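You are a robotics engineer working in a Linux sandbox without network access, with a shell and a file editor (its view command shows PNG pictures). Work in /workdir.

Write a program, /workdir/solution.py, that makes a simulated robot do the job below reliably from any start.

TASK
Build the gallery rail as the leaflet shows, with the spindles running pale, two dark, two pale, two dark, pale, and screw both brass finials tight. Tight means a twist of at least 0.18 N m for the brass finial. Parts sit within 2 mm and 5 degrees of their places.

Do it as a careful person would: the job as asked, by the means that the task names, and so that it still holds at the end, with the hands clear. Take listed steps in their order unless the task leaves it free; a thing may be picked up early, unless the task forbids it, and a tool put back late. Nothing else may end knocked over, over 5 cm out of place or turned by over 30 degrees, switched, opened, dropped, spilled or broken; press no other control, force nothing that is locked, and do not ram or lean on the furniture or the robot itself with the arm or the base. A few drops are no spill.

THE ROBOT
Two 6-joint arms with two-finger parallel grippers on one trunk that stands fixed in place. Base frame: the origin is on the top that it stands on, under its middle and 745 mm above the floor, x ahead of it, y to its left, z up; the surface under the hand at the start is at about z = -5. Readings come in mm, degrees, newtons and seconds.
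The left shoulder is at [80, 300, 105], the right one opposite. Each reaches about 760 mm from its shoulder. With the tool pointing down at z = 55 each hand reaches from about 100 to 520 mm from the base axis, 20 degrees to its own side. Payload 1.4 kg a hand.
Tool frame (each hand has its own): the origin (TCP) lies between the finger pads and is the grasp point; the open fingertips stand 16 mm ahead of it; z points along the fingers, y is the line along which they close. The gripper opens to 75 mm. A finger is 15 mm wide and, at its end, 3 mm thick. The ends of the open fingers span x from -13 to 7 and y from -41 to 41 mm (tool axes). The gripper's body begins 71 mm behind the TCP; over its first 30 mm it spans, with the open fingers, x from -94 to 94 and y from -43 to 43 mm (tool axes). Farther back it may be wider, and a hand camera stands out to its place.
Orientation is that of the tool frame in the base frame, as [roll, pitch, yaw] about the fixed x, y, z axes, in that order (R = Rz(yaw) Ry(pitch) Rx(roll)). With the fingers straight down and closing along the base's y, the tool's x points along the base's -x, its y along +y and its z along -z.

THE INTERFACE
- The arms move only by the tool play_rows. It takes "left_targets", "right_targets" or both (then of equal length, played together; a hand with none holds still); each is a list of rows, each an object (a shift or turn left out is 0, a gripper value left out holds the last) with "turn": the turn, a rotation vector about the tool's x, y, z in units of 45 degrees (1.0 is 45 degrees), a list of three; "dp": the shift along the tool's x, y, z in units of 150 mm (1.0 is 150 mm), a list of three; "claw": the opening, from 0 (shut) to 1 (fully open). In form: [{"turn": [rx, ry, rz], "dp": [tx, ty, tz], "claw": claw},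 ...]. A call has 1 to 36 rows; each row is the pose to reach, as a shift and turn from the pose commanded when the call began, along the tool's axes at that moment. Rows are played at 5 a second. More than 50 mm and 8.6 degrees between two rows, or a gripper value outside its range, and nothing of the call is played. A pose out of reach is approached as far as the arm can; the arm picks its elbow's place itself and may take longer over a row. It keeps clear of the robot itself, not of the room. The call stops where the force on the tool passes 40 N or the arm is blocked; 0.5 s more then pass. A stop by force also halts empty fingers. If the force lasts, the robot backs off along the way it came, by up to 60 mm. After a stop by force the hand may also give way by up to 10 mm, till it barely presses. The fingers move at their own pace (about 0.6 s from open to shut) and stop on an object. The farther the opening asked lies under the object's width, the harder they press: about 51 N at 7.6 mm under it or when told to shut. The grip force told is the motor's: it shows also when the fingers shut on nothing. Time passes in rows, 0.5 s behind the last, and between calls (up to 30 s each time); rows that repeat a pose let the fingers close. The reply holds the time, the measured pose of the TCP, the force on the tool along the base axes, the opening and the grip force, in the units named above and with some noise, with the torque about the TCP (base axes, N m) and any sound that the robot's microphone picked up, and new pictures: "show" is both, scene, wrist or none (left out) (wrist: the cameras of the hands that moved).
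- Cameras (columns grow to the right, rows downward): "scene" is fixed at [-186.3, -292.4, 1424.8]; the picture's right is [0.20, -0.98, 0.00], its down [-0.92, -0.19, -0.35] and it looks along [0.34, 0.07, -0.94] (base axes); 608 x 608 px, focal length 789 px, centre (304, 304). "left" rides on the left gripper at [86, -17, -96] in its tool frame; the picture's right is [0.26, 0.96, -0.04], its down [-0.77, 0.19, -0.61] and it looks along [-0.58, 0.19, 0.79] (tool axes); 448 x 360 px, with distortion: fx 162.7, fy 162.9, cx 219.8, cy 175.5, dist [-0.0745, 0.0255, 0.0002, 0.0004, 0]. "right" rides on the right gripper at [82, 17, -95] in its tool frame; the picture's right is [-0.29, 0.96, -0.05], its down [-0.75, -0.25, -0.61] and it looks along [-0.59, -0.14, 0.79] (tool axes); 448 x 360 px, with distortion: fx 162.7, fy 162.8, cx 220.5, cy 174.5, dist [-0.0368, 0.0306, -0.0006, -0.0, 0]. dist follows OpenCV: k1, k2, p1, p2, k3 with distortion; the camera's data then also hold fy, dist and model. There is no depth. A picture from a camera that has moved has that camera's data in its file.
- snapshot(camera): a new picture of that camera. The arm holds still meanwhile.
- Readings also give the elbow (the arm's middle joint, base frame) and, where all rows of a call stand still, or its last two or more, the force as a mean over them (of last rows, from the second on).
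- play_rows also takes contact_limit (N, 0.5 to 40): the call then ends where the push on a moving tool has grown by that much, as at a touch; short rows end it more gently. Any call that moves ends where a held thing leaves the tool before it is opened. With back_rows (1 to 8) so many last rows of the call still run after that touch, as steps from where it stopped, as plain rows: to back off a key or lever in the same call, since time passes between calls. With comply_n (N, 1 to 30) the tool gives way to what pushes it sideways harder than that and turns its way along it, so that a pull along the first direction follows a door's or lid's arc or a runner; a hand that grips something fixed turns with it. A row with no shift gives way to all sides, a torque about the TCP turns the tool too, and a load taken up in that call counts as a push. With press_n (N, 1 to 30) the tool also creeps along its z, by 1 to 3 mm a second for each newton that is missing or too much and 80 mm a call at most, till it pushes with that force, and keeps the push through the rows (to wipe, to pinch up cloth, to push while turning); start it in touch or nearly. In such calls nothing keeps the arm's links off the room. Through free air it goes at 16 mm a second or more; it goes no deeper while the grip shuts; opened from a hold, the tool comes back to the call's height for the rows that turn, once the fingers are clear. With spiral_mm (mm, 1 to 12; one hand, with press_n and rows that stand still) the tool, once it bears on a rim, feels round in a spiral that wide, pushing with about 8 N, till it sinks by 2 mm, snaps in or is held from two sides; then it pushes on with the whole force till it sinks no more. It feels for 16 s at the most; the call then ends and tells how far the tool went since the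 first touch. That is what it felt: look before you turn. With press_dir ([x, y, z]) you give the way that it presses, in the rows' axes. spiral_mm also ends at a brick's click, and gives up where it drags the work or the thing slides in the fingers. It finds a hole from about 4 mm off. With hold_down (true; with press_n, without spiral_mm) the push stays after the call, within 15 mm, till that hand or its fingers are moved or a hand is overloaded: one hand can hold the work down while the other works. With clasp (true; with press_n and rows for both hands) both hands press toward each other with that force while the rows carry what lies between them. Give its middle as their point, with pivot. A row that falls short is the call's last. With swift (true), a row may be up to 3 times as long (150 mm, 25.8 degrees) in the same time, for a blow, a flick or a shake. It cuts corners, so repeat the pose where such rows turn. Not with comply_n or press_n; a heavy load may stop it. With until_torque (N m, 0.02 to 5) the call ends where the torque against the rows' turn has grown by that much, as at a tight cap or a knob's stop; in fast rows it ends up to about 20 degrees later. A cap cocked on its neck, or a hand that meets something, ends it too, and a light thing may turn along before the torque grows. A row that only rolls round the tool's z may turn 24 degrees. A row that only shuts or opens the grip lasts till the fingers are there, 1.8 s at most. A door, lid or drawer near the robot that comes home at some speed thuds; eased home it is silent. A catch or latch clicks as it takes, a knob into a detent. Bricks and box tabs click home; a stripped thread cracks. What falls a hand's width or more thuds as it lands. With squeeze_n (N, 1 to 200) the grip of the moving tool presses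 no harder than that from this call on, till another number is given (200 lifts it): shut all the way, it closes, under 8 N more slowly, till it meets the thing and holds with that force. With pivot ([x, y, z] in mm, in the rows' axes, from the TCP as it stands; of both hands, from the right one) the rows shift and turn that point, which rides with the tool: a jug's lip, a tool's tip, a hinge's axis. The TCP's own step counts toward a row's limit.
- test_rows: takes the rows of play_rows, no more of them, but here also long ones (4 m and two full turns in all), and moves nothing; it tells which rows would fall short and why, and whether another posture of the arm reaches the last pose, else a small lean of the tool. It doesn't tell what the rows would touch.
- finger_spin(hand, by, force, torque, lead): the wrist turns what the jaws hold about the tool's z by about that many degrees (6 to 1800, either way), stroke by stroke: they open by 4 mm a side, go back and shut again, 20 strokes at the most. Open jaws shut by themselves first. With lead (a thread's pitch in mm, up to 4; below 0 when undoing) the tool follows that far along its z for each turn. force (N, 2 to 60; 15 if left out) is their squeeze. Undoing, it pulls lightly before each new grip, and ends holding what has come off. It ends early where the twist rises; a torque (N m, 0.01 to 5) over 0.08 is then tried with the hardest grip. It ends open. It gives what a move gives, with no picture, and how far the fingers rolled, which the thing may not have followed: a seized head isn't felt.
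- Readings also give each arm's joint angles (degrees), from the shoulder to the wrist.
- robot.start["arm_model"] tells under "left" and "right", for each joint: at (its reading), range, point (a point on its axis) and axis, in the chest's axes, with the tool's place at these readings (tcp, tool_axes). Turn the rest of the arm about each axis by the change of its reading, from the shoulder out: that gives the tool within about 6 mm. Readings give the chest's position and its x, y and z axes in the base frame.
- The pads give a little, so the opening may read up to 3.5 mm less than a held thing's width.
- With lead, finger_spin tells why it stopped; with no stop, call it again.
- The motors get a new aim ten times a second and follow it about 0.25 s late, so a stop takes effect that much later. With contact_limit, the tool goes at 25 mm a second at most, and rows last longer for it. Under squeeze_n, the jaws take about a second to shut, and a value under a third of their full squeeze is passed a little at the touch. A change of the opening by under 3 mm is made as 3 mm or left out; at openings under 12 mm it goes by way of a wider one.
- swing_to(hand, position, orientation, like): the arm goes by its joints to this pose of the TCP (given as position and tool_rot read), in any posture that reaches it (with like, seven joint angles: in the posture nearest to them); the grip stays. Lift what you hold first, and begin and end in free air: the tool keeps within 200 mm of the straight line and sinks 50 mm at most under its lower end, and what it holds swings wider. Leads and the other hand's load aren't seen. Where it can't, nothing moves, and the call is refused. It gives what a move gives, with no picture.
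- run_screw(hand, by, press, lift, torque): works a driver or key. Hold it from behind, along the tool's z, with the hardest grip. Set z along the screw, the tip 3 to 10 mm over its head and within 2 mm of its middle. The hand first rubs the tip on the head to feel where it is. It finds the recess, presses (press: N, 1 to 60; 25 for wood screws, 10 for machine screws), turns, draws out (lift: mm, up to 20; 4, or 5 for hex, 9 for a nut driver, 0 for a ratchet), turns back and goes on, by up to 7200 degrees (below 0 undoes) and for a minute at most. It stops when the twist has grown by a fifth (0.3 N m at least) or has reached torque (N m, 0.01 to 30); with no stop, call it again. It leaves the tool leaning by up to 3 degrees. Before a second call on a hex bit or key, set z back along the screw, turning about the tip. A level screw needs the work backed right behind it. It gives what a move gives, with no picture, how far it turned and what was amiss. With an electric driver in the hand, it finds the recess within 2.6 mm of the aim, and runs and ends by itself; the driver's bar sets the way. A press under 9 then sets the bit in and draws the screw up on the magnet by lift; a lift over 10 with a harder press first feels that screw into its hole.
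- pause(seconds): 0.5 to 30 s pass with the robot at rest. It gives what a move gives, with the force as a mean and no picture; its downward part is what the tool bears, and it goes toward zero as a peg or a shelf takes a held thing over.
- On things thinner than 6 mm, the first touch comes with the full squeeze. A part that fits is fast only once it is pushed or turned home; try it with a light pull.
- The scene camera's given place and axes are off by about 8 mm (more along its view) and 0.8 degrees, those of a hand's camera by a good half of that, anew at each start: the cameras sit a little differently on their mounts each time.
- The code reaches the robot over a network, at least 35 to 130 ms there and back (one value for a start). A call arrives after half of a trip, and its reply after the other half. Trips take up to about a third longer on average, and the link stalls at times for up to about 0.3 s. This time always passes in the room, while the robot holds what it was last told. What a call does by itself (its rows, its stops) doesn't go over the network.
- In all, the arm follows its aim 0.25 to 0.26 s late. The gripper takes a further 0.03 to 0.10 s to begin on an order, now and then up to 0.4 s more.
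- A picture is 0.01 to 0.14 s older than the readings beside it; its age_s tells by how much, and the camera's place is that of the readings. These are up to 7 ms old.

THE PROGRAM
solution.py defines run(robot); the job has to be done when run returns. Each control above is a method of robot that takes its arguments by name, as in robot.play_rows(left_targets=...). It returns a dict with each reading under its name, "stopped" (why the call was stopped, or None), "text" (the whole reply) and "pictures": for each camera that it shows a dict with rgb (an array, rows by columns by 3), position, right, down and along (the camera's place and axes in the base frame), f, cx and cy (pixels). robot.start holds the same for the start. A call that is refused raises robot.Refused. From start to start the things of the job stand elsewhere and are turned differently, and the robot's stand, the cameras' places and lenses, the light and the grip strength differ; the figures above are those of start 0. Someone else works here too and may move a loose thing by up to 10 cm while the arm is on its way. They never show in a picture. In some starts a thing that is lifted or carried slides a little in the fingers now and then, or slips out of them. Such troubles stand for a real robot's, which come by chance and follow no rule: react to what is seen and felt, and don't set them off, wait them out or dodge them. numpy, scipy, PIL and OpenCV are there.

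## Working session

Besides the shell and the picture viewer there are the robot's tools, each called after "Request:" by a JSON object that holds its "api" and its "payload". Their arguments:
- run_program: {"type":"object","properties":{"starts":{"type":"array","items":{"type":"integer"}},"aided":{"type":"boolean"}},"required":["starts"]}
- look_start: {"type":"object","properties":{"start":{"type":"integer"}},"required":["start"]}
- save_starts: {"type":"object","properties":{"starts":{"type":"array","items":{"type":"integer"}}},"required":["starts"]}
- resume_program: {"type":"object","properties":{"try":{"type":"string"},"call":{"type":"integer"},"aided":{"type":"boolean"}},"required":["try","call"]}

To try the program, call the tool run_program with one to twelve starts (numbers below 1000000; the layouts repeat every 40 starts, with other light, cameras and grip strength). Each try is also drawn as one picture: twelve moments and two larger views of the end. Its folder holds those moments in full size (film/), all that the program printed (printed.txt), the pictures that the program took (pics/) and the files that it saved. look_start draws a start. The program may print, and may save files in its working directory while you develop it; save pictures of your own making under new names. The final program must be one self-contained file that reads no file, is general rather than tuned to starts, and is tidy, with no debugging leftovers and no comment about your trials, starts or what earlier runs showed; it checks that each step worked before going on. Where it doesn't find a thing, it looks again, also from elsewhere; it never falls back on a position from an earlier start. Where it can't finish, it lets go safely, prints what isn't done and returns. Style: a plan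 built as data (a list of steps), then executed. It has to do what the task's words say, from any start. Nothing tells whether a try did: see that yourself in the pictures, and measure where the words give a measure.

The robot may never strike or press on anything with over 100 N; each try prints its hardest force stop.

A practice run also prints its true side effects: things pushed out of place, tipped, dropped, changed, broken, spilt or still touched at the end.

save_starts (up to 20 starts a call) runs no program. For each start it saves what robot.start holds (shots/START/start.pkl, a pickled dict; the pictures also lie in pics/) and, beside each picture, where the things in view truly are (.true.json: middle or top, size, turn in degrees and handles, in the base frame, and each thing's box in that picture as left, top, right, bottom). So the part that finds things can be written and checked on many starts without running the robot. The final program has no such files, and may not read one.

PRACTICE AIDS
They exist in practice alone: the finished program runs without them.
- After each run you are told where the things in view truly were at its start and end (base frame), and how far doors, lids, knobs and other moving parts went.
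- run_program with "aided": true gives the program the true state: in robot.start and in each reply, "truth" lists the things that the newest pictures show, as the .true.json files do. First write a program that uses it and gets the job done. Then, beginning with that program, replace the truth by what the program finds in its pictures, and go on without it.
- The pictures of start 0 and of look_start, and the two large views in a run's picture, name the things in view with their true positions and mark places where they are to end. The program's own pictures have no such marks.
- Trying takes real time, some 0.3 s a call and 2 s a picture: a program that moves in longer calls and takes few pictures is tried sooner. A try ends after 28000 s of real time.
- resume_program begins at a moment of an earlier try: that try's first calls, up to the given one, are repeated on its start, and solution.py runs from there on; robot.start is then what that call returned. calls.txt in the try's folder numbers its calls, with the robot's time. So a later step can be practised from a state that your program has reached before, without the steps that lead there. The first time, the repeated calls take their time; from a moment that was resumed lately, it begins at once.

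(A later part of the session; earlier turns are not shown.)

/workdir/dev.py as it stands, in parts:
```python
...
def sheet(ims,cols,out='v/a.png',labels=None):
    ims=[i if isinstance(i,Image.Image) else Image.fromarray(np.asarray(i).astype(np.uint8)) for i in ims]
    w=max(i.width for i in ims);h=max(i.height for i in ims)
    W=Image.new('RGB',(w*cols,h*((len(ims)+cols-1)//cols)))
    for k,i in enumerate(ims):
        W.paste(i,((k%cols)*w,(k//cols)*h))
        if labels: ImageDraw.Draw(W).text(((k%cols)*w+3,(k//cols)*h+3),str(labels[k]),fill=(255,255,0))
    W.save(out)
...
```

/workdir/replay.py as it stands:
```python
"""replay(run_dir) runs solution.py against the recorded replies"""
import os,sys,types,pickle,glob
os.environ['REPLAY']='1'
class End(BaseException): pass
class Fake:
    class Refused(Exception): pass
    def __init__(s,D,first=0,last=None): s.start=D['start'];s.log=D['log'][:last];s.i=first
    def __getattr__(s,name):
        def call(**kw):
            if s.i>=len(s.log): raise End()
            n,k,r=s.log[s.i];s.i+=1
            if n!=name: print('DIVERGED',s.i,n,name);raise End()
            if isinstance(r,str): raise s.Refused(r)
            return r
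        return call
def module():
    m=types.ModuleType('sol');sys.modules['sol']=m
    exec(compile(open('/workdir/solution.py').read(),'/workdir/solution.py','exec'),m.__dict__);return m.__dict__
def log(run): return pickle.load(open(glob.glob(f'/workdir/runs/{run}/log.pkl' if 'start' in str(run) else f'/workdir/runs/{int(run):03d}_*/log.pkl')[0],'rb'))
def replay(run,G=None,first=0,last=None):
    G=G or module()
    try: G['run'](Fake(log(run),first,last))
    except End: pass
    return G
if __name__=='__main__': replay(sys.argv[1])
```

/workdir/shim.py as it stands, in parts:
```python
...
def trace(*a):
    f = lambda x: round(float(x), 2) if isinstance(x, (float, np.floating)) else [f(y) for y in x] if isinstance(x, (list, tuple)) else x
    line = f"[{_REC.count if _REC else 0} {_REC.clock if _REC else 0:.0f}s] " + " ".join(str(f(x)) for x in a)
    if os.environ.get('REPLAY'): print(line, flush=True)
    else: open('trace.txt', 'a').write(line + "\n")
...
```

Request:
{"api": "run_program", "payload": {"starts": [9,0,14,21], "aided": true}}

```text
start 9: the program ran to its end; ended at 670 s after 453 calls; force stops 0; side effects: none; picture: runs/026_start9/film.png
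truly, at the start (base frame, mm): ash spindle middle [418.0, 261.0, 45.0], turned -145.0 degrees; walnut spindle middle [331.0, 249.0, 45.0], turned -55.0 degrees; walnut spindle middle [288.0, 244.0, 45.0], turned -119.0 degrees; ash spindle middle [368.0, 305.0, 45.0], turned 48.0 degrees; ash spindle middle [281.0, 293.0, 45.0], turned 54.0 degrees; walnut spindle middle [412.0, 310.0, 45.0], turned -163.0 degrees; walnut spindle middle [325.0, 299.0, 45.0], turned -108.0 degrees; ash spindle middle [375.0, 255.0, 45.0], turned -154.0 degrees; gallery post middle [278.0, -424.0, 33.0], turned -60.0 degrees; gallery post middle [432.0, -207.0, 33.0], turned -142.0 degrees; top rail middle [214.0, -57.0, 3.0], turned 88.0 degrees; brass finial middle [295.0, -523.0, 8.0], turned -8.0 degrees; brass finial middle [282.0, -363.0, 8.0], turned -25.0 degrees; spindle block middle [350.0, 277.0, 7.0], turned -83.0 degrees; post block middle [488.0, -451.0, 7.0], turned -35.0 degrees; gallery rail leaflet middle [605.0, 42.0, 127.0], turned -86.0 degrees
truly, at the end (base frame, mm): ash spindle middle [331.0, 55.0, 49.0], turned 132.0 degrees; walnut spindle middle [329.0, -185.0, 49.0], turned -35.0 degrees; walnut spindle middle [330.0, -145.0, 49.0], turned 140.0 degrees; ash spindle middle [330.0, -65.0, 49.0], turned -17.0 degrees; ash spindle middle [330.0, -105.0, 49.0], turned -40.0 degrees; walnut spindle middle [330.0, 15.0, 49.0], turned 130.0 degrees; walnut spindle middle [330.0, -25.0, 49.0], turned 167.0 degrees; ash spindle middle [329.0, -225.0, 49.0], turned -154.0 degrees; gallery post middle [329.0, -265.0, 44.0], turned -1.0 degrees; gallery post middle [331.0, 95.0, 44.0], turned 0.0 degrees; top rail middle [330.0, -84.0, 91.0], turned 90.0 degrees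; brass finial middle [295.0, -523.0, 8.0], turned -8.0 degrees; brass finial middle [192.0, 40.0, 8.0], turned -5.0 degrees; spindle block middle [349.0, 277.0, 7.0], turned -83.0 degrees; post block middle [488.0, -451.0, 7.0], turned -35.0 degrees
Trying to stand a dark spindle in hole 7: the spindle does not show where it was put.
Trying to put the left finial on its rod: the finial does not show where it was put.
Trying to put the left finial on its rod: the left arm does not get where it should.
Trying to put the left finial on its rod: the robot refused a move (row 1 steps farther than a row can; nothing moved).
Trying to put the left finial on its rod: the robot refused a move (row 1 steps farther than a row can; nothing moved).
Trying to put the left finial on its rod: the robot refused a move (row 1 steps farther than a row can; nothing moved).
Trying to put the left finial on its rod: the robot refused a move (row 1 steps farther than a row can; nothing moved).
Trying to put the left finial on its rod: the fingers did not close squarely on the finial.
Not done: put the left finial on its rod; put the right finial on its rod; screw the left finial tight; screw the right finial tight; take the hands clear.

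start 0: the program ran to its end; ended at 1212 s after 948 calls; force stops 0; side effects: none; picture: runs/026_start0/film.png
truly, at the start (base frame, mm): ash spindle middle [325.0, 89.0, 46.0], turned 29.0 degrees; walnut spindle middle [282.0, 140.0, 46.0], turned -35.0 degrees; walnut spindle middle [193.0, 91.0, 46.0], turned 50.0 degrees; ash spindle middle [326.0, 139.0, 46.0], turned -65.0 degrees; ash spindle middle [281.0, 90.0, 46.0], turned 143.0 degrees; walnut spindle middle [237.0, 90.0, 46.0], turned 32.0 degrees; walnut spindle middle [238.0, 140.0, 46.0], turned 115.0 degrees; ash spindle middle [194.0, 141.0, 46.0], turned 158.0 degrees; gallery post middle [167.0, -406.0, 34.0], turned -26.0 degrees; gallery post middle [476.0, -470.0, 34.0], turned -87.0 degrees; top rail middle [436.0, -233.0, 3.0], turned 109.0 degrees; brass finial middle [286.0, -633.0, 8.0], turned 48.0 degrees; brass finial middle [498.0, -520.0, 8.0], turned -61.0 degrees; spindle block middle [259.0, 115.0, 7.0], turned -91.0 degrees; post block middle [334.0, -536.0, 7.0], turned -47.0 degrees; gallery rail leaflet middle [557.0, -67.0, 128.0], turned -80.0 degrees
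truly, at the end (base frame, mm): ash spindle middle [243.0, -185.0, 50.0], turned -8.0 degrees; walnut spindle middle [234.0, -106.0, 50.0], turned -70.0 degrees; walnut spindle middle [239.0, -145.0, 50.0], turned 73.0 degrees; ash spindle middle [229.0, -66.0, 50.0], turned -133.0 degrees; ash spindle middle [248.0, -225.0, 50.0], turned -180.0 degrees; walnut spindle middle [253.0, -264.0, 50.0], turned -107.0 degrees; walnut spindle middle [257.0, -304.0, 50.0], turned -10.0 degrees; ash spindle middle [262.0, -344.0, 50.0], turned 92.0 degrees; gallery post middle [267.0, -384.0, 45.0], turned 97.0 degrees; gallery post middle [225.0, -26.0, 45.0], turned 7.0 degrees; top rail middle [245.0, -205.0, 91.0], turned 97.0 degrees; brass finial middle [225.0, -26.0, 116.0], turned -87.0 degrees; brass finial middle [267.0, -384.0, 116.0], turned 101.0 degrees; post block middle [334.0, -536.0, 7.0], turned -47.0 degrees
Trying to check the row: the pale and the dark spindles cannot be told apart.
Trying to lay the top rail on: the rail does not find its way in.
Trying to put the right finial on its rod: the finial does not find its way in.
The gallery rail is built and both finials are tight.

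start 14: the program ran to its end; ended at 352 s after 198 calls; force stops 0; side effects: none; picture: runs/026_start14/film.png
truly, at the start (base frame, mm): ash spindle middle [201.0, 612.0, 47.0], turned -59.0 degrees; walnut spindle middle [328.0, 549.0, 47.0], turned -56.0 degrees; walnut spindle middle [240.0, 558.0, 47.0], turned 129.0 degrees; ash spindle middle [196.0, 562.0, 47.0], turned 87.0 degrees; ash spindle middle [284.0, 553.0, 47.0], turned -176.0 degrees; walnut spindle middle [333.0, 599.0, 47.0], turned 61.0 degrees; walnut spindle middle [289.0, 603.0, 47.0], turned 18.0 degrees; ash spindle middle [245.0, 607.0, 47.0], turned -53.0 degrees; gallery post middle [255.0, 187.0, 35.0], turned -113.0 degrees; gallery post middle [502.0, 24.0, 35.0], turned 168.0 degrees; top rail middle [458.0, 292.0, 4.0], turned -86.0 degrees; brass finial middle [177.0, 287.0, 9.0], turned 28.0 degrees; brass finial middle [146.0, 152.0, 9.0], turned 44.0 degrees; gallery rail leaflet middle [610.0, 262.0, 129.0], turned -93.0 degrees; post block middle [435.0, -85.0, 8.0], turned -90.0 degrees; spindle block middle [264.0, 580.0, 8.0], turned -96.0 degrees
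truly, at the end (base frame, mm): ash spindle middle [205.0, 612.0, 47.0], turned -60.0 degrees; walnut spindle middle [330.0, 551.0, 47.0], turned -59.0 degrees; walnut spindle middle [243.0, 558.0, 47.0], turned 128.0 degrees; ash spindle middle [199.0, 563.0, 47.0], turned 86.0 degrees; ash spindle middle [287.0, 553.0, 47.0], turned -177.0 degrees; walnut spindle middle [336.0, 597.0, 47.0], turned 62.0 degrees; walnut spindle middle [292.0, 603.0, 47.0], turned 17.0 degrees; ash spindle middle [249.0, 608.0, 47.0], turned -54.0 degrees; gallery post middle [327.0, 479.0, 46.0], turned -92.0 degrees; gallery post middle [334.0, 530.0, 61.0], turned 95.0 degrees; top rail middle [458.0, 292.0, 4.0], turned -86.0 degrees; brass finial middle [177.0, 287.0, 9.0], turned 28.0 degrees; brass finial middle [146.0, 152.0, 9.0], turned 44.0 degrees; spindle block middle [268.0, 580.0, 8.0], turned -97.0 degrees; long divider middle [318.0, -857.0, 25.0], turned -3.0 degrees; short divider middle [315.0, -907.0, 25.0], turned -3.0 degrees
Trying to set the left post on its rod: the post does not show where it was put.
Trying to set the left post on its rod: the post is nowhere to be seen.
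Trying to set the right post on its rod: no arm can bring the post to its place.
Trying to set the right post on its rod: no arm can bring the post to its place.
Trying to set the right post on its rod: no arm can bring the post to its place.
Trying to set the right post on its rod: no arm can bring the post to its place.
Trying to set the right post on its rod: no arm can bring the post to its place.
Trying to set the right post on its rod: no arm can bring the post to its place.
Trying to set the right post on its rod: no arm can bring the post to its place.
Not done: set the right post on its rod; stand a pale spindle in hole 1; stand a dark spindle in hole 2; stand a dark spindle in hole 3; stand a pale spindle in hole 4; stand a pale spindle in hole 5; stand a dark spindle in hole 6; stand a dark spindle in hole 7; stand a pale spindle in hole 8; check the row; lay the top rail on; put the left finial on its rod; put the right finial on its rod; screw the left finial tight; screw the right finial tight; take the hands clear.

start 21: the program ran to its end; ended at 989 s after 520 calls; force stops 0; side effects: none; picture: runs/026_start21/film.png
truly, at the start (base frame, mm): ash spindle middle [516.0, 380.0, 46.0], turned 106.0 degrees; walnut spindle middle [483.0, 342.0, 46.0], turned 35.0 degrees; walnut spindle middle [416.0, 399.0, 46.0], turned 175.0 degrees; ash spindle middle [450.0, 370.0, 46.0], turned 76.0 degrees; ash spindle middle [549.0, 352.0, 46.0], turned 82.0 degrees; walnut spindle middle [482.0, 409.0, 46.0], turned -68.0 degrees; walnut spindle middle [517.0, 313.0, 46.0], turned 54.0 degrees; ash spindle middle [449.0, 437.0, 46.0], turned 147.0 degrees; gallery post middle [141.0, 3.0, 34.0], turned 160.0 degrees; gallery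 post middle [175.0, -195.0, 34.0], turned 52.0 degrees; top rail middle [435.0, -19.0, 4.0], turned -92.0 degrees; brass finial middle [144.0, -228.0, 9.0], turned -122.0 degrees; brass finial middle [162.0, -87.0, 9.0], turned -26.0 degrees; post block middle [368.0, -303.0, 8.0], turned 32.0 degrees; spindle block middle [483.0, 375.0, 8.0], turned -130.0 degrees; gallery rail leaflet middle [589.0, 0.0, 128.0], turned -95.0 degrees
truly, at the end (base frame, mm): ash spindle middle [525.0, 373.0, 46.0], turned 102.0 degrees; walnut spindle middle [492.0, 336.0, 46.0], turned 34.0 degrees; walnut spindle middle [426.0, 395.0, 46.0], turned 173.0 degrees; ash spindle middle [459.0, 365.0, 46.0], turned 74.0 degrees; ash spindle middle [558.0, 343.0, 46.0], turned 81.0 degrees; walnut spindle middle [492.0, 402.0, 46.0], turned -73.0 degrees; walnut spindle middle [524.0, 306.0, 46.0], turned 53.0 degrees; ash spindle middle [460.0, 431.0, 46.0], turned 146.0 degrees; gallery post middle [325.0, 229.0, 45.0], turned -102.0 degrees; gallery post middle [245.0, -122.0, 45.0], turned -13.0 degrees; top rail middle [435.0, -19.0, 4.0], turned -92.0 degrees; brass finial middle [144.0, -228.0, 9.0], turned -122.0 degrees; brass finial middle [162.0, -87.0, 9.0], turned -26.0 degrees; post block middle [368.0, -303.0, 8.0], turned 32.0 degrees; spindle block middle [492.0, 369.0, 8.0], turned -132.0 degrees
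Trying to find the parts: a finial is still missing.
Trying to find the parts: a finial is still missing.
Trying to tell the pale spindles from the dark ones: the pale and the dark spindles cannot be told apart.
Trying to tell the pale spindles from the dark ones: the pale and the dark spindles cannot be told apart.
Trying to stand a pale spindle in hole 1: the spindle does not show where it was.
Trying to stand a pale spindle in hole 1: the spindle does not show where it was.
Trying to stand a pale spindle in hole 1: the spindle does not show where it was.
Trying to stand a pale spindle in hole 1: the spindle block is nowhere to be seen.
Trying to stand a pale spindle in hole 1: the spindle is nowhere to be seen.
Trying to stand a pale spindle in hole 1: the spindle block is nowhere to be seen.
Trying to stand a pale spindle in hole 1: the spindle block is nowhere to be seen.
Not done: stand a pale spindle in hole 1; stand a dark spindle in hole 2; stand a dark spindle in hole 3; stand a pale spindle in hole 4; stand a pale spindle in hole 5; stand a dark spindle in hole 6; stand a dark spindle in hole 7; stand a pale spindle in hole 8; check the row; lay the top rail on; put the left finial on its rod; put the right finial on its rod; screw the left finial tight; screw the right finial tight; take the hands clear.
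```

```bash
cd /workdir; tail -qn1 runs/026_*/trace.txt; cat > tr <<'E'
#!/bin/bash
# tr run first last [grep pattern] [width]
awk -v a=$2 -v b=$3 '{n=substr($1,2)+0} n>=a && n<=b' /workdir/runs/$1/trace.txt | grep -E "${4:-.}" | grep -vE "${NOT:-t board|   \?}" | sed -E 's/ +/ /g; s/\[ /[/g; s/ \]/]/g; s/([0-9]\.[0-9])[0-9]( |\])/\1\2/3g; s/^\[([0-9]+) [0-9]+s\]/\1/' | cut -c1-${5:-150}
E
chmod +x tr; ./tr 026_start14 0 198; du -sh runs/026_start0
```

```text
[948 1212s] real 1290 cpu 100
[198 352s] real 346 cpu 61
[520 989s] real 818 cpu 107
[449 670s] real 705 cpu 83
15 board [316.94 287.27 23. -95.4] 2.67
16 sketch leaflet 2.69 [513.34 281.0 -2.9]
42 calibration [312.49 307.09 24.8 -91.4] [9, 7]
42 sketch leaflet 7.38 [511.69 278.8 -3.1]
42 sketch post block 7.69 [441.42 -72.1 -3.1]
42 STATE find the board
42 candidate rail 13.7 [454.51 303.89 -3.1]
46 found rail [457.88 303.67 4.9] 1.0 T[11.7 0.4 -1.]0
46 candidate spindle block 9.01 [252.1 594.46 -3.0]
51 found spindle block [255.95 586.59 8.9] 1.0 T[6.3 12.2 -1.]0
51 candidate post 13.31 [253.17 194.7 -3.0]
55 found post [251.54 193.4 36.17] 1.0 T[6.3 3.6 -1.2]0
55 candidate finial 10.37 [171.98 291.5 -2.3]
59 found finial [170.43 288.88 11.1] 0.0 T[1.7 6.6 -2.1]90
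59 candidate post 10.59 [504.74 36.0 -1.8]
63 found post [508.77 34.81 36.6] 1.0 T[11. -6.5 -1.6]0
63 candidate finial 9.31 [149.8 157.23 -1.8]
67 found finial [145.68 153.69 11.1] 0.0 T[1.7 0.4 -2.2]90
67 STATE find the parts
67 paleness [nan nan nan nan nan nan nan nan]
69 paleness [-0.43 0.68 -0.6 nan -0.7 -0.5 0.7 nan]
71 paleness [-0.46 0.73 -0.5 0.2 -0.7 -0.5 0.6 0.4]
71 STATE tell the pale spindles from the dark ones
71 STATE lay the finials within reach
71 route post 2.41 left 2 direct
73 sight post 68 0.97 [-0.07 0.1 -0.5 1.1 -0.1 -0.5]
75 sight post 77 0.52 [-0.46 0.1 -1.8 -1.3 -0.7 -0.8]
79 gripped 23.1 [0.08 -0.47 -0.0 -1.7 -0.7 2.0] T[11.7 -6.6 0.1]0
82 afresh 45 0.87 -> 46 0.92 [-0.7 0.2 0.3 0.6 -0.6 -6.7]
82 in hand [1] 45 0.87 [0.59 -0.2 1.4 -0.8 0.4 -0.6] T[12.1 10.9 0.3]1
84 in hand [1] 44 0.86 [0.79 -0.3 1.1 -0.7 0.5 -0.6] T[11.9 11.3 0.6]0
84 aim [0.08 -0.15 -1.9] [0.1 -0.1 -0.0]
86 in hand [1] 45 0.87 [0.74 -0.2 1.3 -0.9 0.4 -0.7] T[12.6 11.7 1.]0
86 PECK 0 -6.28 [1.1, 1.0, 6.2]
87 REPLY {'stopped': "stopped in row 8 (left hand): the force on the tool changed by as much as was asked; the commanded pose now lies on the row's li
89 afresh 29 0.54 -> 31 0.57 [-1.3 5.7 0.3 -1.6 -1.5 -2.8]
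89 in hand [1] 29 0.54 [-0.89 0.5 1.9 0.4 -1.4 0.4] T[20.9 10.3 29.4]70
89 aim [-37.91 3.03 25.5] [0.2 7.1 2.8]
91 afresh 25 0.48 -> 30 0.56 [-1.0 8.9 4.1 -4.3 -2.3 -3.1]
91 in hand [1] 25 0.48 [-0.63 0.5 5.2 -0.1 -1.7 -0.0] T[22.4 9.5 28.4]69
91 aim [-39.82 3.82 26.6] [1.9 9.0 4.2]
93 afresh 0 0.0 -> 0 0.0 [0. 0. 0. 0. 0. 0.]
93 in hand [1] 0 0.0 [0. 0. 0. 0. 0. 0.] T[-5. 7. 44.6]157
93 PRESS 12 -26.17 [-0.1, 3.8, 7.8]
97 seated? post 16 0.4 2.51 [2.19 -0.0 0.4 -0.0 -0.7 2.5] T[-43.5 16.2 13.2]168
97 STATE TROUBLE the post does not show where it was put
101 candidate post 1.0 [424.3 602.29 -1.74]
105 candidate post 1.07 [335.08 564.8 -1.7]
109 candidate post 0.0 [336.95 399.13 -1.7]
124 candidate post 2.1 [289. -430.06 -1.83]
128 candidate post 1.87 [230.17 -463.2 -1.8]
132 candidate post 2.85 [193.35 -887.0 -1.8]
136 candidate post 2.93 [489.71 -884.2 -1.8]
140 STATE TROUBLE the post is nowhere to be seen
145 candidate post 0.16 [375.65 534.6 -1.8]
160 candidate post 1.81 [501.43 -887.4 -1.8]
164 found post [413.84 -921.7 10.14] 0.0 T[-1104.2 -187.3 24.9]0
164 hunted post [1417.06 124.22 -11.2] T[-1104.2 -187.3 24.9]0
164 route post 2.0 left 3 direct
167 sight post 52 0.81 [0.51 1.0 0.5 -1.6 4.5 -1.6]
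169 sight post 122 0.89 [0.07 0.2 -0.0 -0.2 0.2 -0.0]
171 gripped 23.1 [0.04 -0.15 -0.0 -0.4 0.1 -1.0] T[5.9 -0.7 0.1]0
174 afresh 36 0.9 -> 37 0.88 [-0.07 -2.7 -1.5 1.1 0.3 -0.2]
174 in hand [1] 36 0.9 [0.14 -1.93 -1.3 0.3 0.5 0.2] T[8. 9.2 -1.1]2
176 in hand [1] 40 0.91 [-0.07 -1.3 -1.8 0.1 0.5 0.0] T[8.2 8.7 -1.9]0
176 aim [-0.58 -0.42 3.3] [-0.0 0.0 0.8]
178 in hand [1] 36 0.84 [0.36 -1.6 -0.1 0.0 0.3 0.1] T[7.5 8.2 -1.1]0
178 aim [-0.87 0.27 1.5] [0.1 0.0 -1.6]
180 in hand [1] 37 0.86 [0.16 -1.2 -1.0 0.1 0.3 0.0] T[7.6 9. -1.9]0
180 aim [0.16 -0.92 -0.7] [-0.3 -0.1 0.4]
182 in hand [1] 40 0.93 [0.29 -1.4 -0.6 0.0 0.4 0.0] T[8. 9. -1.7]0
182 aim [-0.21 -0.78 -0.8] [-0.2 -0.1 -0.3]
184 in hand [1] 32 0.76 [-1.35 -1.3 0.6 -0.2 -0.0 0.1] T[7.8 8.4 -1.2]0
184 PECK 0 -16.42 [3.3, 2.2, 2.1]
187 afresh 27 0.66 -> 30 0.71 [-0.6 0.9 0.5 -3.1 0.5 2.6]
187 in hand [1] 27 0.66 [-0.61 -1.4 0.7 -0.0 0.5 0.1] T[8.8 7.6 -1.]1
187 aim [-1.09 1.97 1.3] [0.3 -0.0 -1.]
189 in hand [1] 32 0.78 [-0.58 -1.5 0.9 -0.0 0.5 0.0] T[9. 7.7 -1.5]1
189 aim [-1.34 1.9 -0.07] [0.4 0.0 -0.2]
190 REPLY {'stopped': "stopped in row 13 (left hand): the force on the tool changed by as much as was asked; the commanded pose now lies on the row's 
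191 afresh 20 0.59 -> 22 0.65 [-0.7 -2.8 1.3 -2.6 0.3 1.9]
191 in hand [1] 20 0.59 [-0.24 -0.9 0.5 -0.4 0.7 -0.2] T[8.5 7.1 -0.9]1
191 PRESS 12 15.36 [0.5, 0.4, -0.3]
193 afresh 11 0.65 -> 18 0.78 [0.3 -3.5 -1.8 -1.9 2.1 -2.6]
193 in hand [1] 11 0.65 [-0.32 -0.4 -3.4 -0.1 0.8 -0.1] T[8.5 7. -0.8]0
193 PRESS 12 -0.65 [-1.8, -2.0, 7.2]
197 seated? post 26 0.52 -1.21 [-1.2 0.1 2.4 -0.8 0.9 -1.2] T[7.7 10.4 -1.4]0
197 STATE set the left post on its rod
197 STATE TROUBLE no arm can bring the post to its place
197 STATE TROUBLE no arm can bring the post to its place
197 STATE TROUBLE no arm can bring the post to its place
197 STATE TROUBLE no arm can bring the post to its place
197 STATE TROUBLE no arm can bring the post to its place
197 STATE TROUBLE no arm can bring the post to its place
197 STATE TROUBLE no arm can bring the post to its place
198 real 346 cpu 61
333M	runs/026_start0
```

```bash
cd /workdir && python rv.py 026_start14 73 89 2 90 POST; grep -h REPLY runs/026_*/trace.txt | cut -d' ' -f4- | sed 's/[-0-9.]\+/N/g; s/, .\(left\|right\)_contact_force.*width.: N//' | sort | uniq -c | cut -c1-400
```

```text
      5 {'stopped': "stopped in row N (left hand): the force on the tool changed by as much as was asked; the commanded pose now lies on the row's line, as far along as the tool got", 'stopped in row N (left hand)': "the force on the tool changed by as much as was asked; the commanded pose now lies on the row's line, as far along as the tool got"}
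     34 {'stopped': "stopped in row N (right hand): the force on the tool changed by as much as was asked; the commanded pose now lies on the row's line, as far along as the tool got", 'stopped in row N (right hand)': "the force on the tool changed by as much as was asked; the commanded pose now lies on the row's line, as far along as the tool got"}
```

View /workdir/v/a.png

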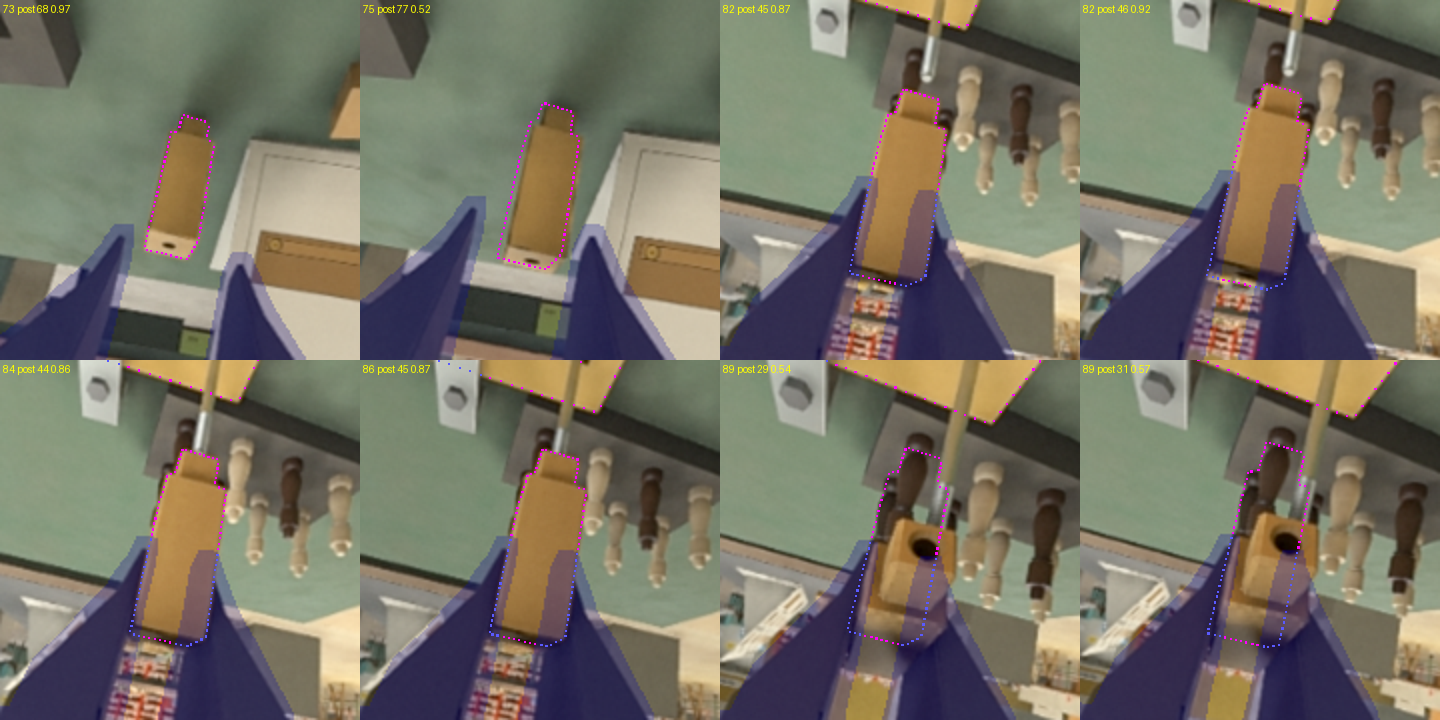

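```bash
cd /workdir && NOT=xxx ./tr 026_start14 55 82 "t board" 100; for s in 9 0 21; do echo == $s; ./tr 026_start$s 0 999 "PECK|PRESS|STATE|seated" | awk '/PECK/{printf "k%s:%.0f ",$3,$4} /PRESS/{printf "p%s:%.0f ",$3,$4} /seated/{printf "s(%s,%.0f) ",$5,$6} /STATE/{print $1,$3,$4,$5,$6,$7,$8,$9}'; done
```

```text
55 left board 190 1.0 [0.02 0.04 -0.1 0.5 0.3 0.4] 2.43
57 left board 122 1.0 [-0.16 0. 0.11 -1. -1.2 -0.0] 7.41
59 left board 125 0.98 [0.07 0.1 0.0 -0.9 -0.9 0.1] 10.77
63 left board 38 1.0 [-0.03 0.09 0.1 -0.2 -0.7 0.] 1.97
65 left board 79 0.99 [-0.02 -0.0 -0.0 0.1 0.5 -0.0] 0.92
67 left board 162 0.92 [0.03 -0.3 -0.0 1.6 0.1 0.3] 9.17
69 left board 112 0.99 [-0.01 0.0 0.0 -0.6 1.0 -0.5] 11.26
71 left board 84 1.0 [-0.11 0.08 0.1 -0.9 -0.8 -0.3] 2.95
82 left board 45 1.0 [-0.01 0.03 0.1 -0.7 0.0 -0.2] 1.26
== 9
41 find the board    
69 find the parts    
74 tell the pale spindles from the dark
74 lay the finials within reach  
k0:-17 p12:15 p12:12 p26:12 s(0.88,0) 110 set the left post on its rod
k0:-12 p12:14 p12:-1 s(0.92,-0) 142 set the right post on its rod
k0:-10 p12:5 p12:6 p26:-4 s(1.0,1) 176 stand a pale spindle in hole 1
k0:-11 p12:0 s(1.0,1) 199 stand a dark spindle in hole 2
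k0:-13 p12:-0 s(1.0,1) 224 stand a dark spindle in hole 3
k0:-15 p12:-1 s(1.0,1) 250 stand a pale spindle in hole 4
k0:-15 p12:-1 s(0.98,0) 271 stand a pale spindle in hole 5
k0:-14 p12:1 s(0.97,1) 296 stand a dark spindle in hole 6
k0:-11 p12:4 p12:4 p26:-2 s(0.5,0) 325 TROUBLE the spindle does not show where
s(0.96,1) 329 stand a dark spindle in hole 7
k0:-14 p12:-1 s(0.98,-0) 349 stand a pale spindle in hole 8
s(0.96,-1) s(1.0,0) s(1.0,0) s(0.92,0) s(0.95,-1) s(0.98,0) s(0.9,0) s(0.9,0) 353 check the row    
k0:-15 p12:2 s(0.8,-1) 394 lay the top rail on  
410 TROUBLE the finial does not show where
428 TROUBLE the left arm does not get
428 TROUBLE the robot refused a move (row
428 TROUBLE the robot refused a move (row
428 TROUBLE the robot refused a move (row
428 TROUBLE the robot refused a move (row
448 TROUBLE the fingers did not close squarely
== 0
41 find the board    
65 find the parts    
69 tell the pale spindles from the dark
69 lay the finials within reach  
k0:-13 p12:-0 s(0.88,-1) 96 set the left post on its rod
k0:-17 p12:-0 s(0.9,-0) 120 set the right post on its rod
k0:-17 p12:-9 s(0.84,0) 147 stand a pale spindle in hole 1
k0:-15 p12:-0 s(1.0,1) 172 stand a dark spindle in hole 2
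k0:-14 p12:1 s(0.83,0) 193 stand a dark spindle in hole 3
k0:-13 p12:-0 s(0.93,-0) 218 stand a pale spindle in hole 4
k0:-14 p12:-0 s(0.78,-0) 244 stand a pale spindle in hole 5
k0:-13 p12:0 s(1.0,0) 269 stand a dark spindle in hole 6
k0:-14 p12:1 s(1.0,1) 292 stand a dark spindle in hole 7
k0:-13 p12:-1 s(0.98,0) 313 stand a pale spindle in hole 8
323 TROUBLE the pale and the dark spindles
s(0.77,1) s(0.98,0) s(0.91,0) s(0.93,-0) s(0.86,-0) s(0.96,1) s(0.99,1) s(0.93,-0) 329 check the row    
k0:-4 k1:-3 k2:-4 k3:-4 k4:-4 k5:-4 k6:-4 k7:-3 k8:-3 k9:-3 k10:-4 k11:-4 529 TROUBLE the rail does not find its
k0:-11 p12:4 p12:2 s(0.87,2) 571 lay the top rail on  
k0:-5 p12:0 s(0.56,0) 605 put the left finial on its rod
k0:-1 k1:1 k2:0 k3:0 k4:0 k5:-1 k6:0 k7:-0 k8:-1 k9:0 k10:-0 k11:-0 798 TROUBLE the finial does not find its
k0:-3 p12:2 s(0.68,1) 844 put the right finial on its rod
897 screw the left finial tight  
947 screw the right finial tight  
948 take the hands clear   
== 21
41 find the board    
99 TROUBLE a finial is still missing 
132 TROUBLE a finial is still missing 
140 find the parts    
151 TROUBLE the pale and the dark spindles
161 TROUBLE the pale and the dark spindles
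165 tell the pale spindles from the dark
165 lay the finials within reach  
k0:-15 p12:-0 s(0.83,0) 193 set the left post on its rod
k0:-14 p12:12 p12:13 p26:14 s(0.88,-0) 229 set the right post on its rod
233 TROUBLE the spindle does not show where
s(0.16,-4) 252 TROUBLE the spindle does not show where
s(0.21,2) 321 TROUBLE the spindle does not show where
368 TROUBLE the spindle block is nowhere to
s(0.12,-2) 425 TROUBLE the spindle is nowhere to be
468 TROUBLE the spindle block is nowhere to
519 TROUBLE the spindle block is nowhere to
```

```bash
cd /workdir && ./tr 026_start0 329 362 . 130 | grep -v REPLY; echo; ./tr 026_start0 529 571 . 130 | grep -v REPLY;  python rv.py 026_start0 340 362 1.1 0 RAIL
```

```text
329 paleness [0.28 -0.67 -0.4 0.6 0.6 -0.5 -0.5 0.5]
329 seated? spindle 65 0.77 0.65 [0.2 0.2 -0.0 -0.0 0.3 0.6] T[0.5 -6. -0.4]0
329 seated? spindle 127 0.98 0.34 [0.4 0.0 0.1 0.0 0.0 0.3] T[0.7 -6.5 -0.4]0
329 seated? spindle 118 0.91 0.19 [0.2 0.0 -0.1 -0.0 -0.1 0.1] T[-0. -6. -0.4]0
329 seated? spindle 114 0.93 -0.38 [0.2 0.3 0.1 0.2 -0.1 -0.3] T[0.2 -6.5 -0.4]0
329 seated? spindle 113 0.86 -0.36 [0.3 -0.0 -0.2 0.3 -0.0 -0.3] T[0.5 -6.1 -0.4]0
329 seated? spindle 130 0.96 0.58 [-0.1 0.1 -0.2 0.2 0.1 0.5] T[0.8 -5.7 -0.4]0
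329 seated? spindle 142 0.99 0.79 [-0.0 0.1 0.0 0.3 0.0 0.7] T[0. -6.1 -0.4]0
329 seated? spindle 55 0.93 -0.46 [0.2 -0.0 -0.0 0.2 -0.0 -0.4] T[0.3 -5.7 -0.4]0
329 STATE check the row
329 route rail 4.0 right 2 direct
331 sight rail 114 0.98 [-0.25 1.1 0.3 -0.7 -2.6 0.0]
333 sight rail 236 0.99 [2.87 0.0 -0.0 -0.7 0.9 -0.6]
335 gripped 25.5 [-0.06 -0.02 0.0 0.2 0.1 -0.8] T[7.2 -3.6 -0.3]0
338 watch 284 [-12.77 -153. 85.89] [257.0 -19.8 109.0]
340 afresh 158 0.76 -> 170 0.82 [0.1 0.6 -0.0 -0.8 -0.5 0.5]
340 in hand [1, 1] 170 0.82 [0. 0. 0. 0. 0. 0.] T[-7.9 -6. -0.2]3
343 in hand [1, 1] 161 0.79 [-0.05 0.3 0.1 -1.2 -0.3 0.2] T[-6.8 -6.2 1.]3
343 aim [-0.02 -1.62 -2.6 -0.0 -2.0 1.0] [-0.2 -0.6 -0.0]
346 in hand [1, 1] 158 0.77 [0.33 0.1 0.1 -1.2 -0.1 0.2] T[-7. -6.2 -0.]3
346 aim [0.25 -0.93 -1.5 0.2 -0.6 -0.1] [0.1 -0.2 0.0]
349 in hand [1, 1] 146 0.72 [0.24 0.2 0.2 -1.2 -0.2 0.2] T[-7.1 -6.3 -0.]3
349 aim [0.29 -0.45 -1.8 0.2 -0.8 0.2] [0.0 -0.3 -0.0]
352 in hand [1, 1] 163 0.8 [0.23 0.31 0.3 -1.2 -0.4 0.3] T[-7.1 -6.4 0.1]3
352 aim [0.37 -0.09 -2.1 0.3 -1.0 0.3] [0.0 -0.4 -0.1]
355 in hand [1, 1] 151 0.74 [-0.65 0.3 0.1 -1.4 -0.4 0.0] T[-6.4 -6.5 0.1]3
355 aim [-0.44 -2.33 -1.1 -0.4 1.0 -0.8] [-1.0 -0.0 0.5]
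358 in hand [1, 1] 158 0.77 [-0.36 0.0 -0.0 -1.0 -0.1 0.] T[-7.1 -6.5 0.3]2
358 aim [-0.69 0.96 0.9 -0.7 0.3 -1.3] [0.1 0.3 -0.1]
361 in hand [1, 1] 151 0.76 [-0.14 0.4 0.1 0.6 -0.2 0.0] T[-9. -6.8 -0.1]1
361 PECK 0 -3.98 [0.8, 0.4, 0.1]

529 in hand [1, 1] 150 0.76 [-0.11 -0.3 -0.1 0.2 0.0 -0.1] T[-6.7 -6.1 0.4]1
529 PECK 11 -3.88 [-1.4, -0.7, -1.0]
529 STATE TROUBLE the rail does not find its way in
539 sight rail 117 1.0 [1.12 0.69 0.0 -0.5 -0.8 0.2]
539 route rail 6.42 right 3 direct
541 sight rail 129 1.0 [1.24 0.37 0.0 -0.6 0.3 -0.4]
543 sight rail 241 1.0 [1.35 -0.32 0. -0.5 0.1 0.6]
547 gripped 25.5 [-0. 0.22 0.22 1.0 -0.1 -1.0] T[3. -5.2 -0.1]0
550 watch 324 [-13.73 124.78 115.8] [120.5 18.1 124.2]
552 afresh 128 0.86 -> 137 0.93 [-3.1 0.7 -0.6 -4.1 0.5 -3.3]
552 in hand [1, 1] 137 0.93 [0. 0. 0. 0. 0. 0.] T[0.3 -6.4 -2.4]1
555 in hand [1, 1] 139 0.92 [-0.84 0.1 -0.1 -0.0 -0.3 1.0] T[0.9 -5.5 -1.5]2
555 aim [0.57 0.35 -0.4 0.5 1.2 -1.9] [1.2 -0.2 -0.1]
558 in hand [1, 1] 141 0.93 [0.28 -0.0 -0.0 -0.3 -0.1 0.6] T[-0.1 -6.3 -1.7]3
558 aim [0.49 0.55 -0.9 0.4 0.1 -3.0] [-1.3 -0.3 0.0]
561 in hand [1, 1] 151 0.93 [1.1 -0.25 0.0 -0.0 0.1 0.1] T[0. -6.1 -1.7]3
561 PECK 0 -11.2 [0.3, 0.5, -1.0]
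564 in hand [1, 1] 151 0.86 [1.27 -0.1 0.1 -0.3 0.1 0.3] T[0.3 -6.4 -1.9]3
564 PRESS 12 3.5 [-0.1, -0.7, -0.1]
567 in hand [1, 1] 157 0.89 [1.29 -0.0 0.2 -0.2 -0.0 0.7] T[-0.3 -5.5 -1.2]3
567 PRESS 12 2.14 [1.0, 0.6, -0.2]
571 seated? rail 195 0.87 2.09 [-1.9 0.1 0.1 0.5 -0.3 1.5] T[0.2 -6.8 -0.7]0
571 STATE lay the top rail on
571 route finial 2.95 right 0 direct
```

View /workdir/v/a.png

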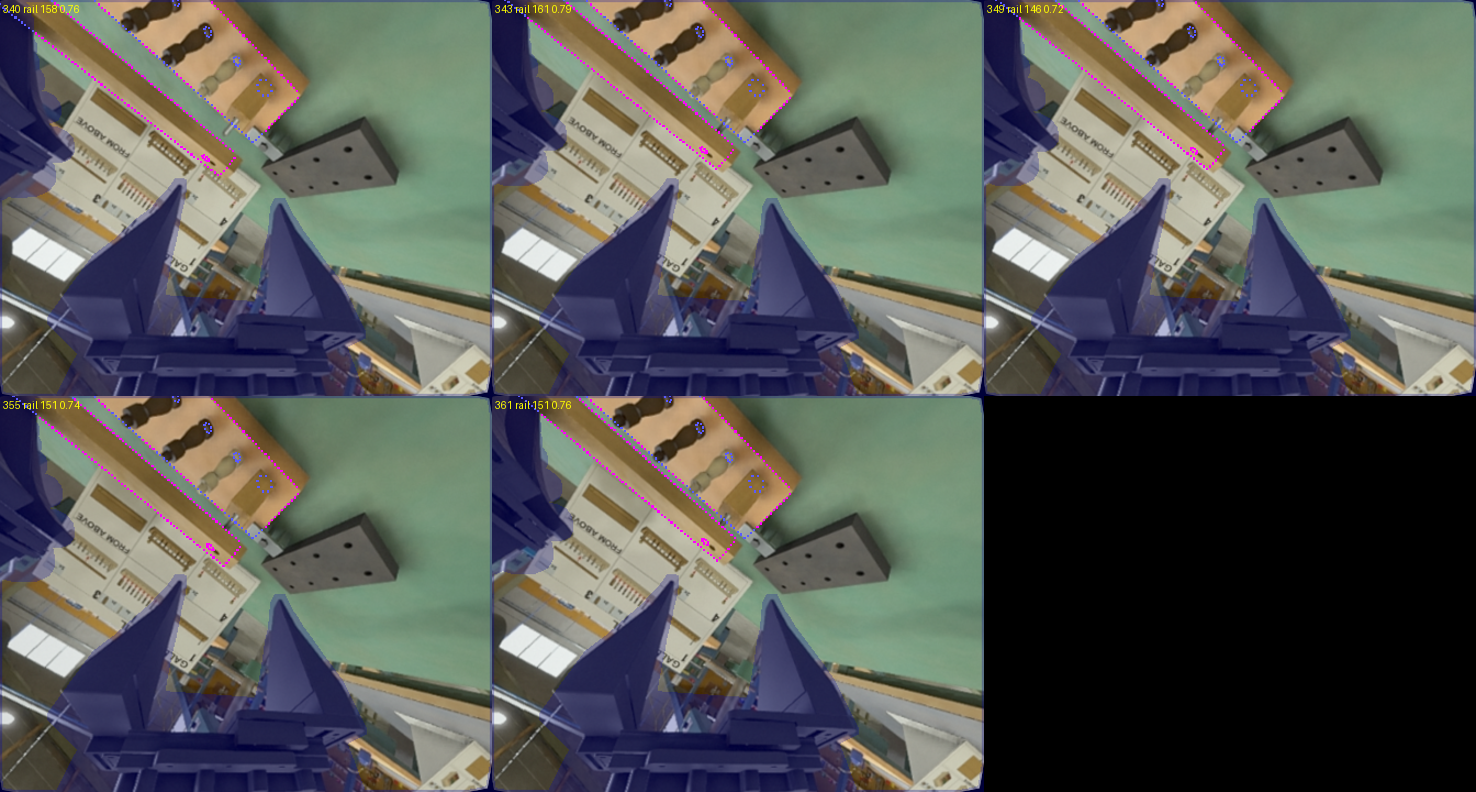

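```bash
cd /workdir && ./tr 026_start0 571 648 . 120 | grep -v REPLY; ./tr 026_start0 798 844 "route|grip|watch|PECK|PRESS|seat|sight|hunt|found" 120;  python rv.py 026_start0 606 630 3 40 FINIAL 0; cp v/a.png v/b.png; python rv.py 026_start0 606 630 3 40 FINIAL; python -c "
from dev import *
sheet([Image.open('v/b.png'),Image.open('v/a.png')],1)"
```

```text
571 seated? rail 195 0.87 2.09 [-1.9 0.1 0.1 0.5 -0.3 1.5] T[0.2 -6.8 -0.7]0
571 STATE lay the top rail on
571 route finial 2.95 right 0 direct
574 sight finial 34 0.63 [0.02 -0.1 -0.0 -0.2 -0.8 -0.6]
576 sight finial 77 0.68 [-0.01 -0.1 0.2 0.7 0.1 -1.8]
578 gripped 24.8 [-0.05 0.02 0.2 0.5 0.1 0.7] T[-0.9 -2.9 1.8]90
581 watch 217 [-142.26 -45.12 95.0] [104.2 -49.2 -23.4]
582 steadied right 25 1.0 [0.25 0.83 0.]
583 afresh 25 0.45 -> 25 0.45 [-0.1 -2.1 2.5 1.1 -0.7 -2.0]
583 in hand [0, 1] 25 0.45 [-0.12 -0.0 1.8 0.0 -0.2 -1.1] T[2. -6.6 -4.]3
585 steadied right 33 1.0 [0.07 0.24 0.]
586 afresh 35 0.61 -> 35 0.59 [-0.1 2.5 0.2 -0.7 0.3 -0.8]
586 in hand [0, 1] 35 0.61 [-0.01 0.4 -0.5 0.2 0.3 -1.5] T[2. -6.5 -4.6]2
586 aim [1.46 -1.86 -2.0] [1.2 -1.8 0.3]
588 steadied right 33 1.0 [-0.03 -0.1 -0.]
589 afresh 31 0.65 -> 29 0.55 [-0.0 -7.5 1.4 3.2 -0.1 -3.5]
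589 in hand [0, 1] 31 0.65 [-0.12 0.0 0.5 0.2 0.3 -1.5] T[2.5 -6.6 -3.8]1
589 aim [-0.53 -1.42 -2.9] [-1.0 0.0 -0.1]
591 steadied right 32 0.97 [-0.26 -0.8 -0.]
592 afresh 24 0.55 -> 30 0.67 [-0.1 -1.5 3.9 1.9 -1.6 -2.8]
592 in hand [0, 1] 24 0.55 [-0.03 1.1 -0.3 2.1 0.0 -2.1] T[-0.3 -7.8 -1.7]1
592 aim [2.81 0.14 -5.9] [-0.1 -1.6 0.0]
594 steadied right 31 1.0 [0.04 0.14 0.]
595 afresh 31 0.55 -> 34 0.64 [0.2 -5.8 -3.0 2.8 1.2 -3.3]
595 in hand [0, 1] 31 0.55 [-0.06 0.4 -0.4 -0.0 0.8 -1.0] T[2.7 -6. -4.3]1
595 aim [-1.57 -0.44 0.5] [0.1 0.0 0.0]
597 steadied right 35 1.0 [0.13 0.43 0.]
598 afresh 21 0.68 -> 18 0.58 [0.1 0.2 0.8 1.8 -2.0 -3.1]
598 in hand [0, 1] 21 0.68 [0.08 0.3 1.1 1.5 -2.2 -2.9] T[-0.4 -8.2 -3.1]0
598 PECK 0 -4.62 [0.5, -0.2, 0.2]
600 steadied right 35 1.0 [0.1 0.34 0.]
601 afresh 17 0.53 -> 20 0.65 [0.0 1.2 0.8 1.4 -2. -3.1]
601 in hand [0, 1] 17 0.53 [0.09 0.5 0.1 1.6 -1.8 -2.9] T[-0.2 -7.7 -2.9]0
601 PRESS 12 0.16 [1.1, 0.5, -0.7]
605 seated? finial 55 0.56 0.4 [-0.7 0.27 0.3 0.3 -0.1 0.4] T[0.1 -6.4 -2.7]0
605 STATE put the left finial on its rod
605 route finial 5.19 right 5 direct
608 sight finial 37 0.93 [-0.01 -0.1 -0.2 1.9 2.2 0.9]
610 sight finial 82 0.93 [0.06 -0.2 -0.1 0.7 -0.0 0.1]
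613 gripped 24.8 [0.08 0.04 0.2 -1.8 0.2 -0.4] T[1. -2.7 -1.8]90
616 watch 6 [-153.79 -24.46 134.3] [21.7 -11.7 143.3]
618 afresh 34 0.74 -> 31 0.66 [0.0 -2.1 0.9 -1.2 0.2 1.5]
618 in hand [1, 1] 34 0.74 [0.04 -1.1 0.5 -1.4 0.2 1.4] T[-0.8 -3.9 -3.5]1
621 afresh 25 0.66 -> 27 0.68 [0.4 -0.8 1.4 0.5 0.4 -1.4]
621 in hand [1, 1] 25 0.66 [0.23 -0.2 1.4 0.2 0.6 -1.1] T[-1.7 -3.9 -7.4]1
621 aim [1.11 -0.11 1.7] [0.1 0.7 -0.5]
624 afresh 23 0.59 -> 22 0.67 [0.0 -7.9 0.6 2.5 1.0 -2.9]
624 in hand [1, 1] 23 0.59 [0.12 0.2 1.2 0.9 1.0 -2.3] T[-1.9 -3.1 -8.4]2
624 aim [1.56 -0.77 0.6] [0.6 0.1 -0.3]
627 in hand [1, 1] 26 0.74 [0.2 -0.13 0.5 0.6 0.3 -2.] T[-1.6 -2.9 -7.5]2
627 aim [-0.41 -0.05 -1.2] [-0.1 -0.6 0.5]
630 afresh 16 0.43 -> 21 0.54 [0.2 -0.2 1.4 0.1 0.9 -0.5]
630 in hand [1, 1] 16 0.43 [0.01 -0.2 0.3 -0.1 1.0 -0.1] T[-1.7 -4.5 -4.9]3
630 PECK 0 -0.8 [-1.5, -0.4, 4.2]
634 afresh 22 0.58 -> 22 0.55 [0.3 -2.3 1.7 0.0 0.8 -0.1]
634 in hand [1, 1] 22 0.58 [0.22 -0.2 1.8 -0.4 0.7 0.1] T[-1.2 -4.1 -4.8]0
634 aim [-3.58 0.43 -3.9] [-0.4 1.4 -0.4]
637 in hand [1, 1] 29 0.76 [0.12 -0.4 1.5 0.7 0.5 -2.0] T[-1.1 -2.9 -7.3]2
637 aim [-0.22 -1.13 0.5] [-0.2 0.0 0.1]
640 afresh 24 0.62 -> 29 0.78 [0.3 -1.2 1.4 0.9 0.6 -2.2]
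640 in hand [1, 1] 29 0.78 [0. 0. 0. 0. 0. 0.] T[-1.1 -3.3 -7.2]2
640 aim [0.93 -1.05 0.4] [-0.9 -0.4 0.3]
643 in hand [1, 1] 28 0.7 [0.16 -0.49 1.6 -0.3 0.2 1.0] T[-0.5 -3.2 -6.1]2
643 aim [0.04 -0.29 -1.6] [-1.2 0.8 -0.7]
646 afresh 21 0.68 -> 25 0.81 [-0.0 -4.1 0.1 1.3 1. -1.8]
646 in hand [1, 1] 21 0.68 [0.07 0.0 0.7 0.6 0.9 -1.2] T[-1.8 -3.2 -8.8]0
646 PECK 1 1.11 [-0.5, -0.4, -0.2]
807 sight finial 23 0.56 [-0. 0.51 -0.0 4.0 0.8 0.8]
807 route finial 2.48 left 0 direct
810 sight finial 24 0.48 [0.01 -0.0 -1.1 -7.3 -2.8 -1.9]
812 sight finial 49 0.47 [-0.02 -0.0 -3.1 0.8 4.5 -3.9]
816 gripped 24.8 [0.17 -0.04 0.0 -0.5 1.0 -3.5] T[-0.6 -8.9 -1.6]90
819 watch 13 [123.91 -69.68 81.3] [-116.7 -48.9 -28.4]
834 REPLY {'stopped': "stopped in row 4 (left hand): the force on the tool changed by as much as was asked; the commande
836 PECK 0 -2.98 [-1.1, 1.6, 0.8]
839 PRESS 12 2.46 [-0.9, 4.5, 1.3]
844 seated? finial 64 0.68 0.63 [0.4 1.7 -0.0 1.2 -0.1 0.6] T[0.5 -5.1 -2.6]0
```

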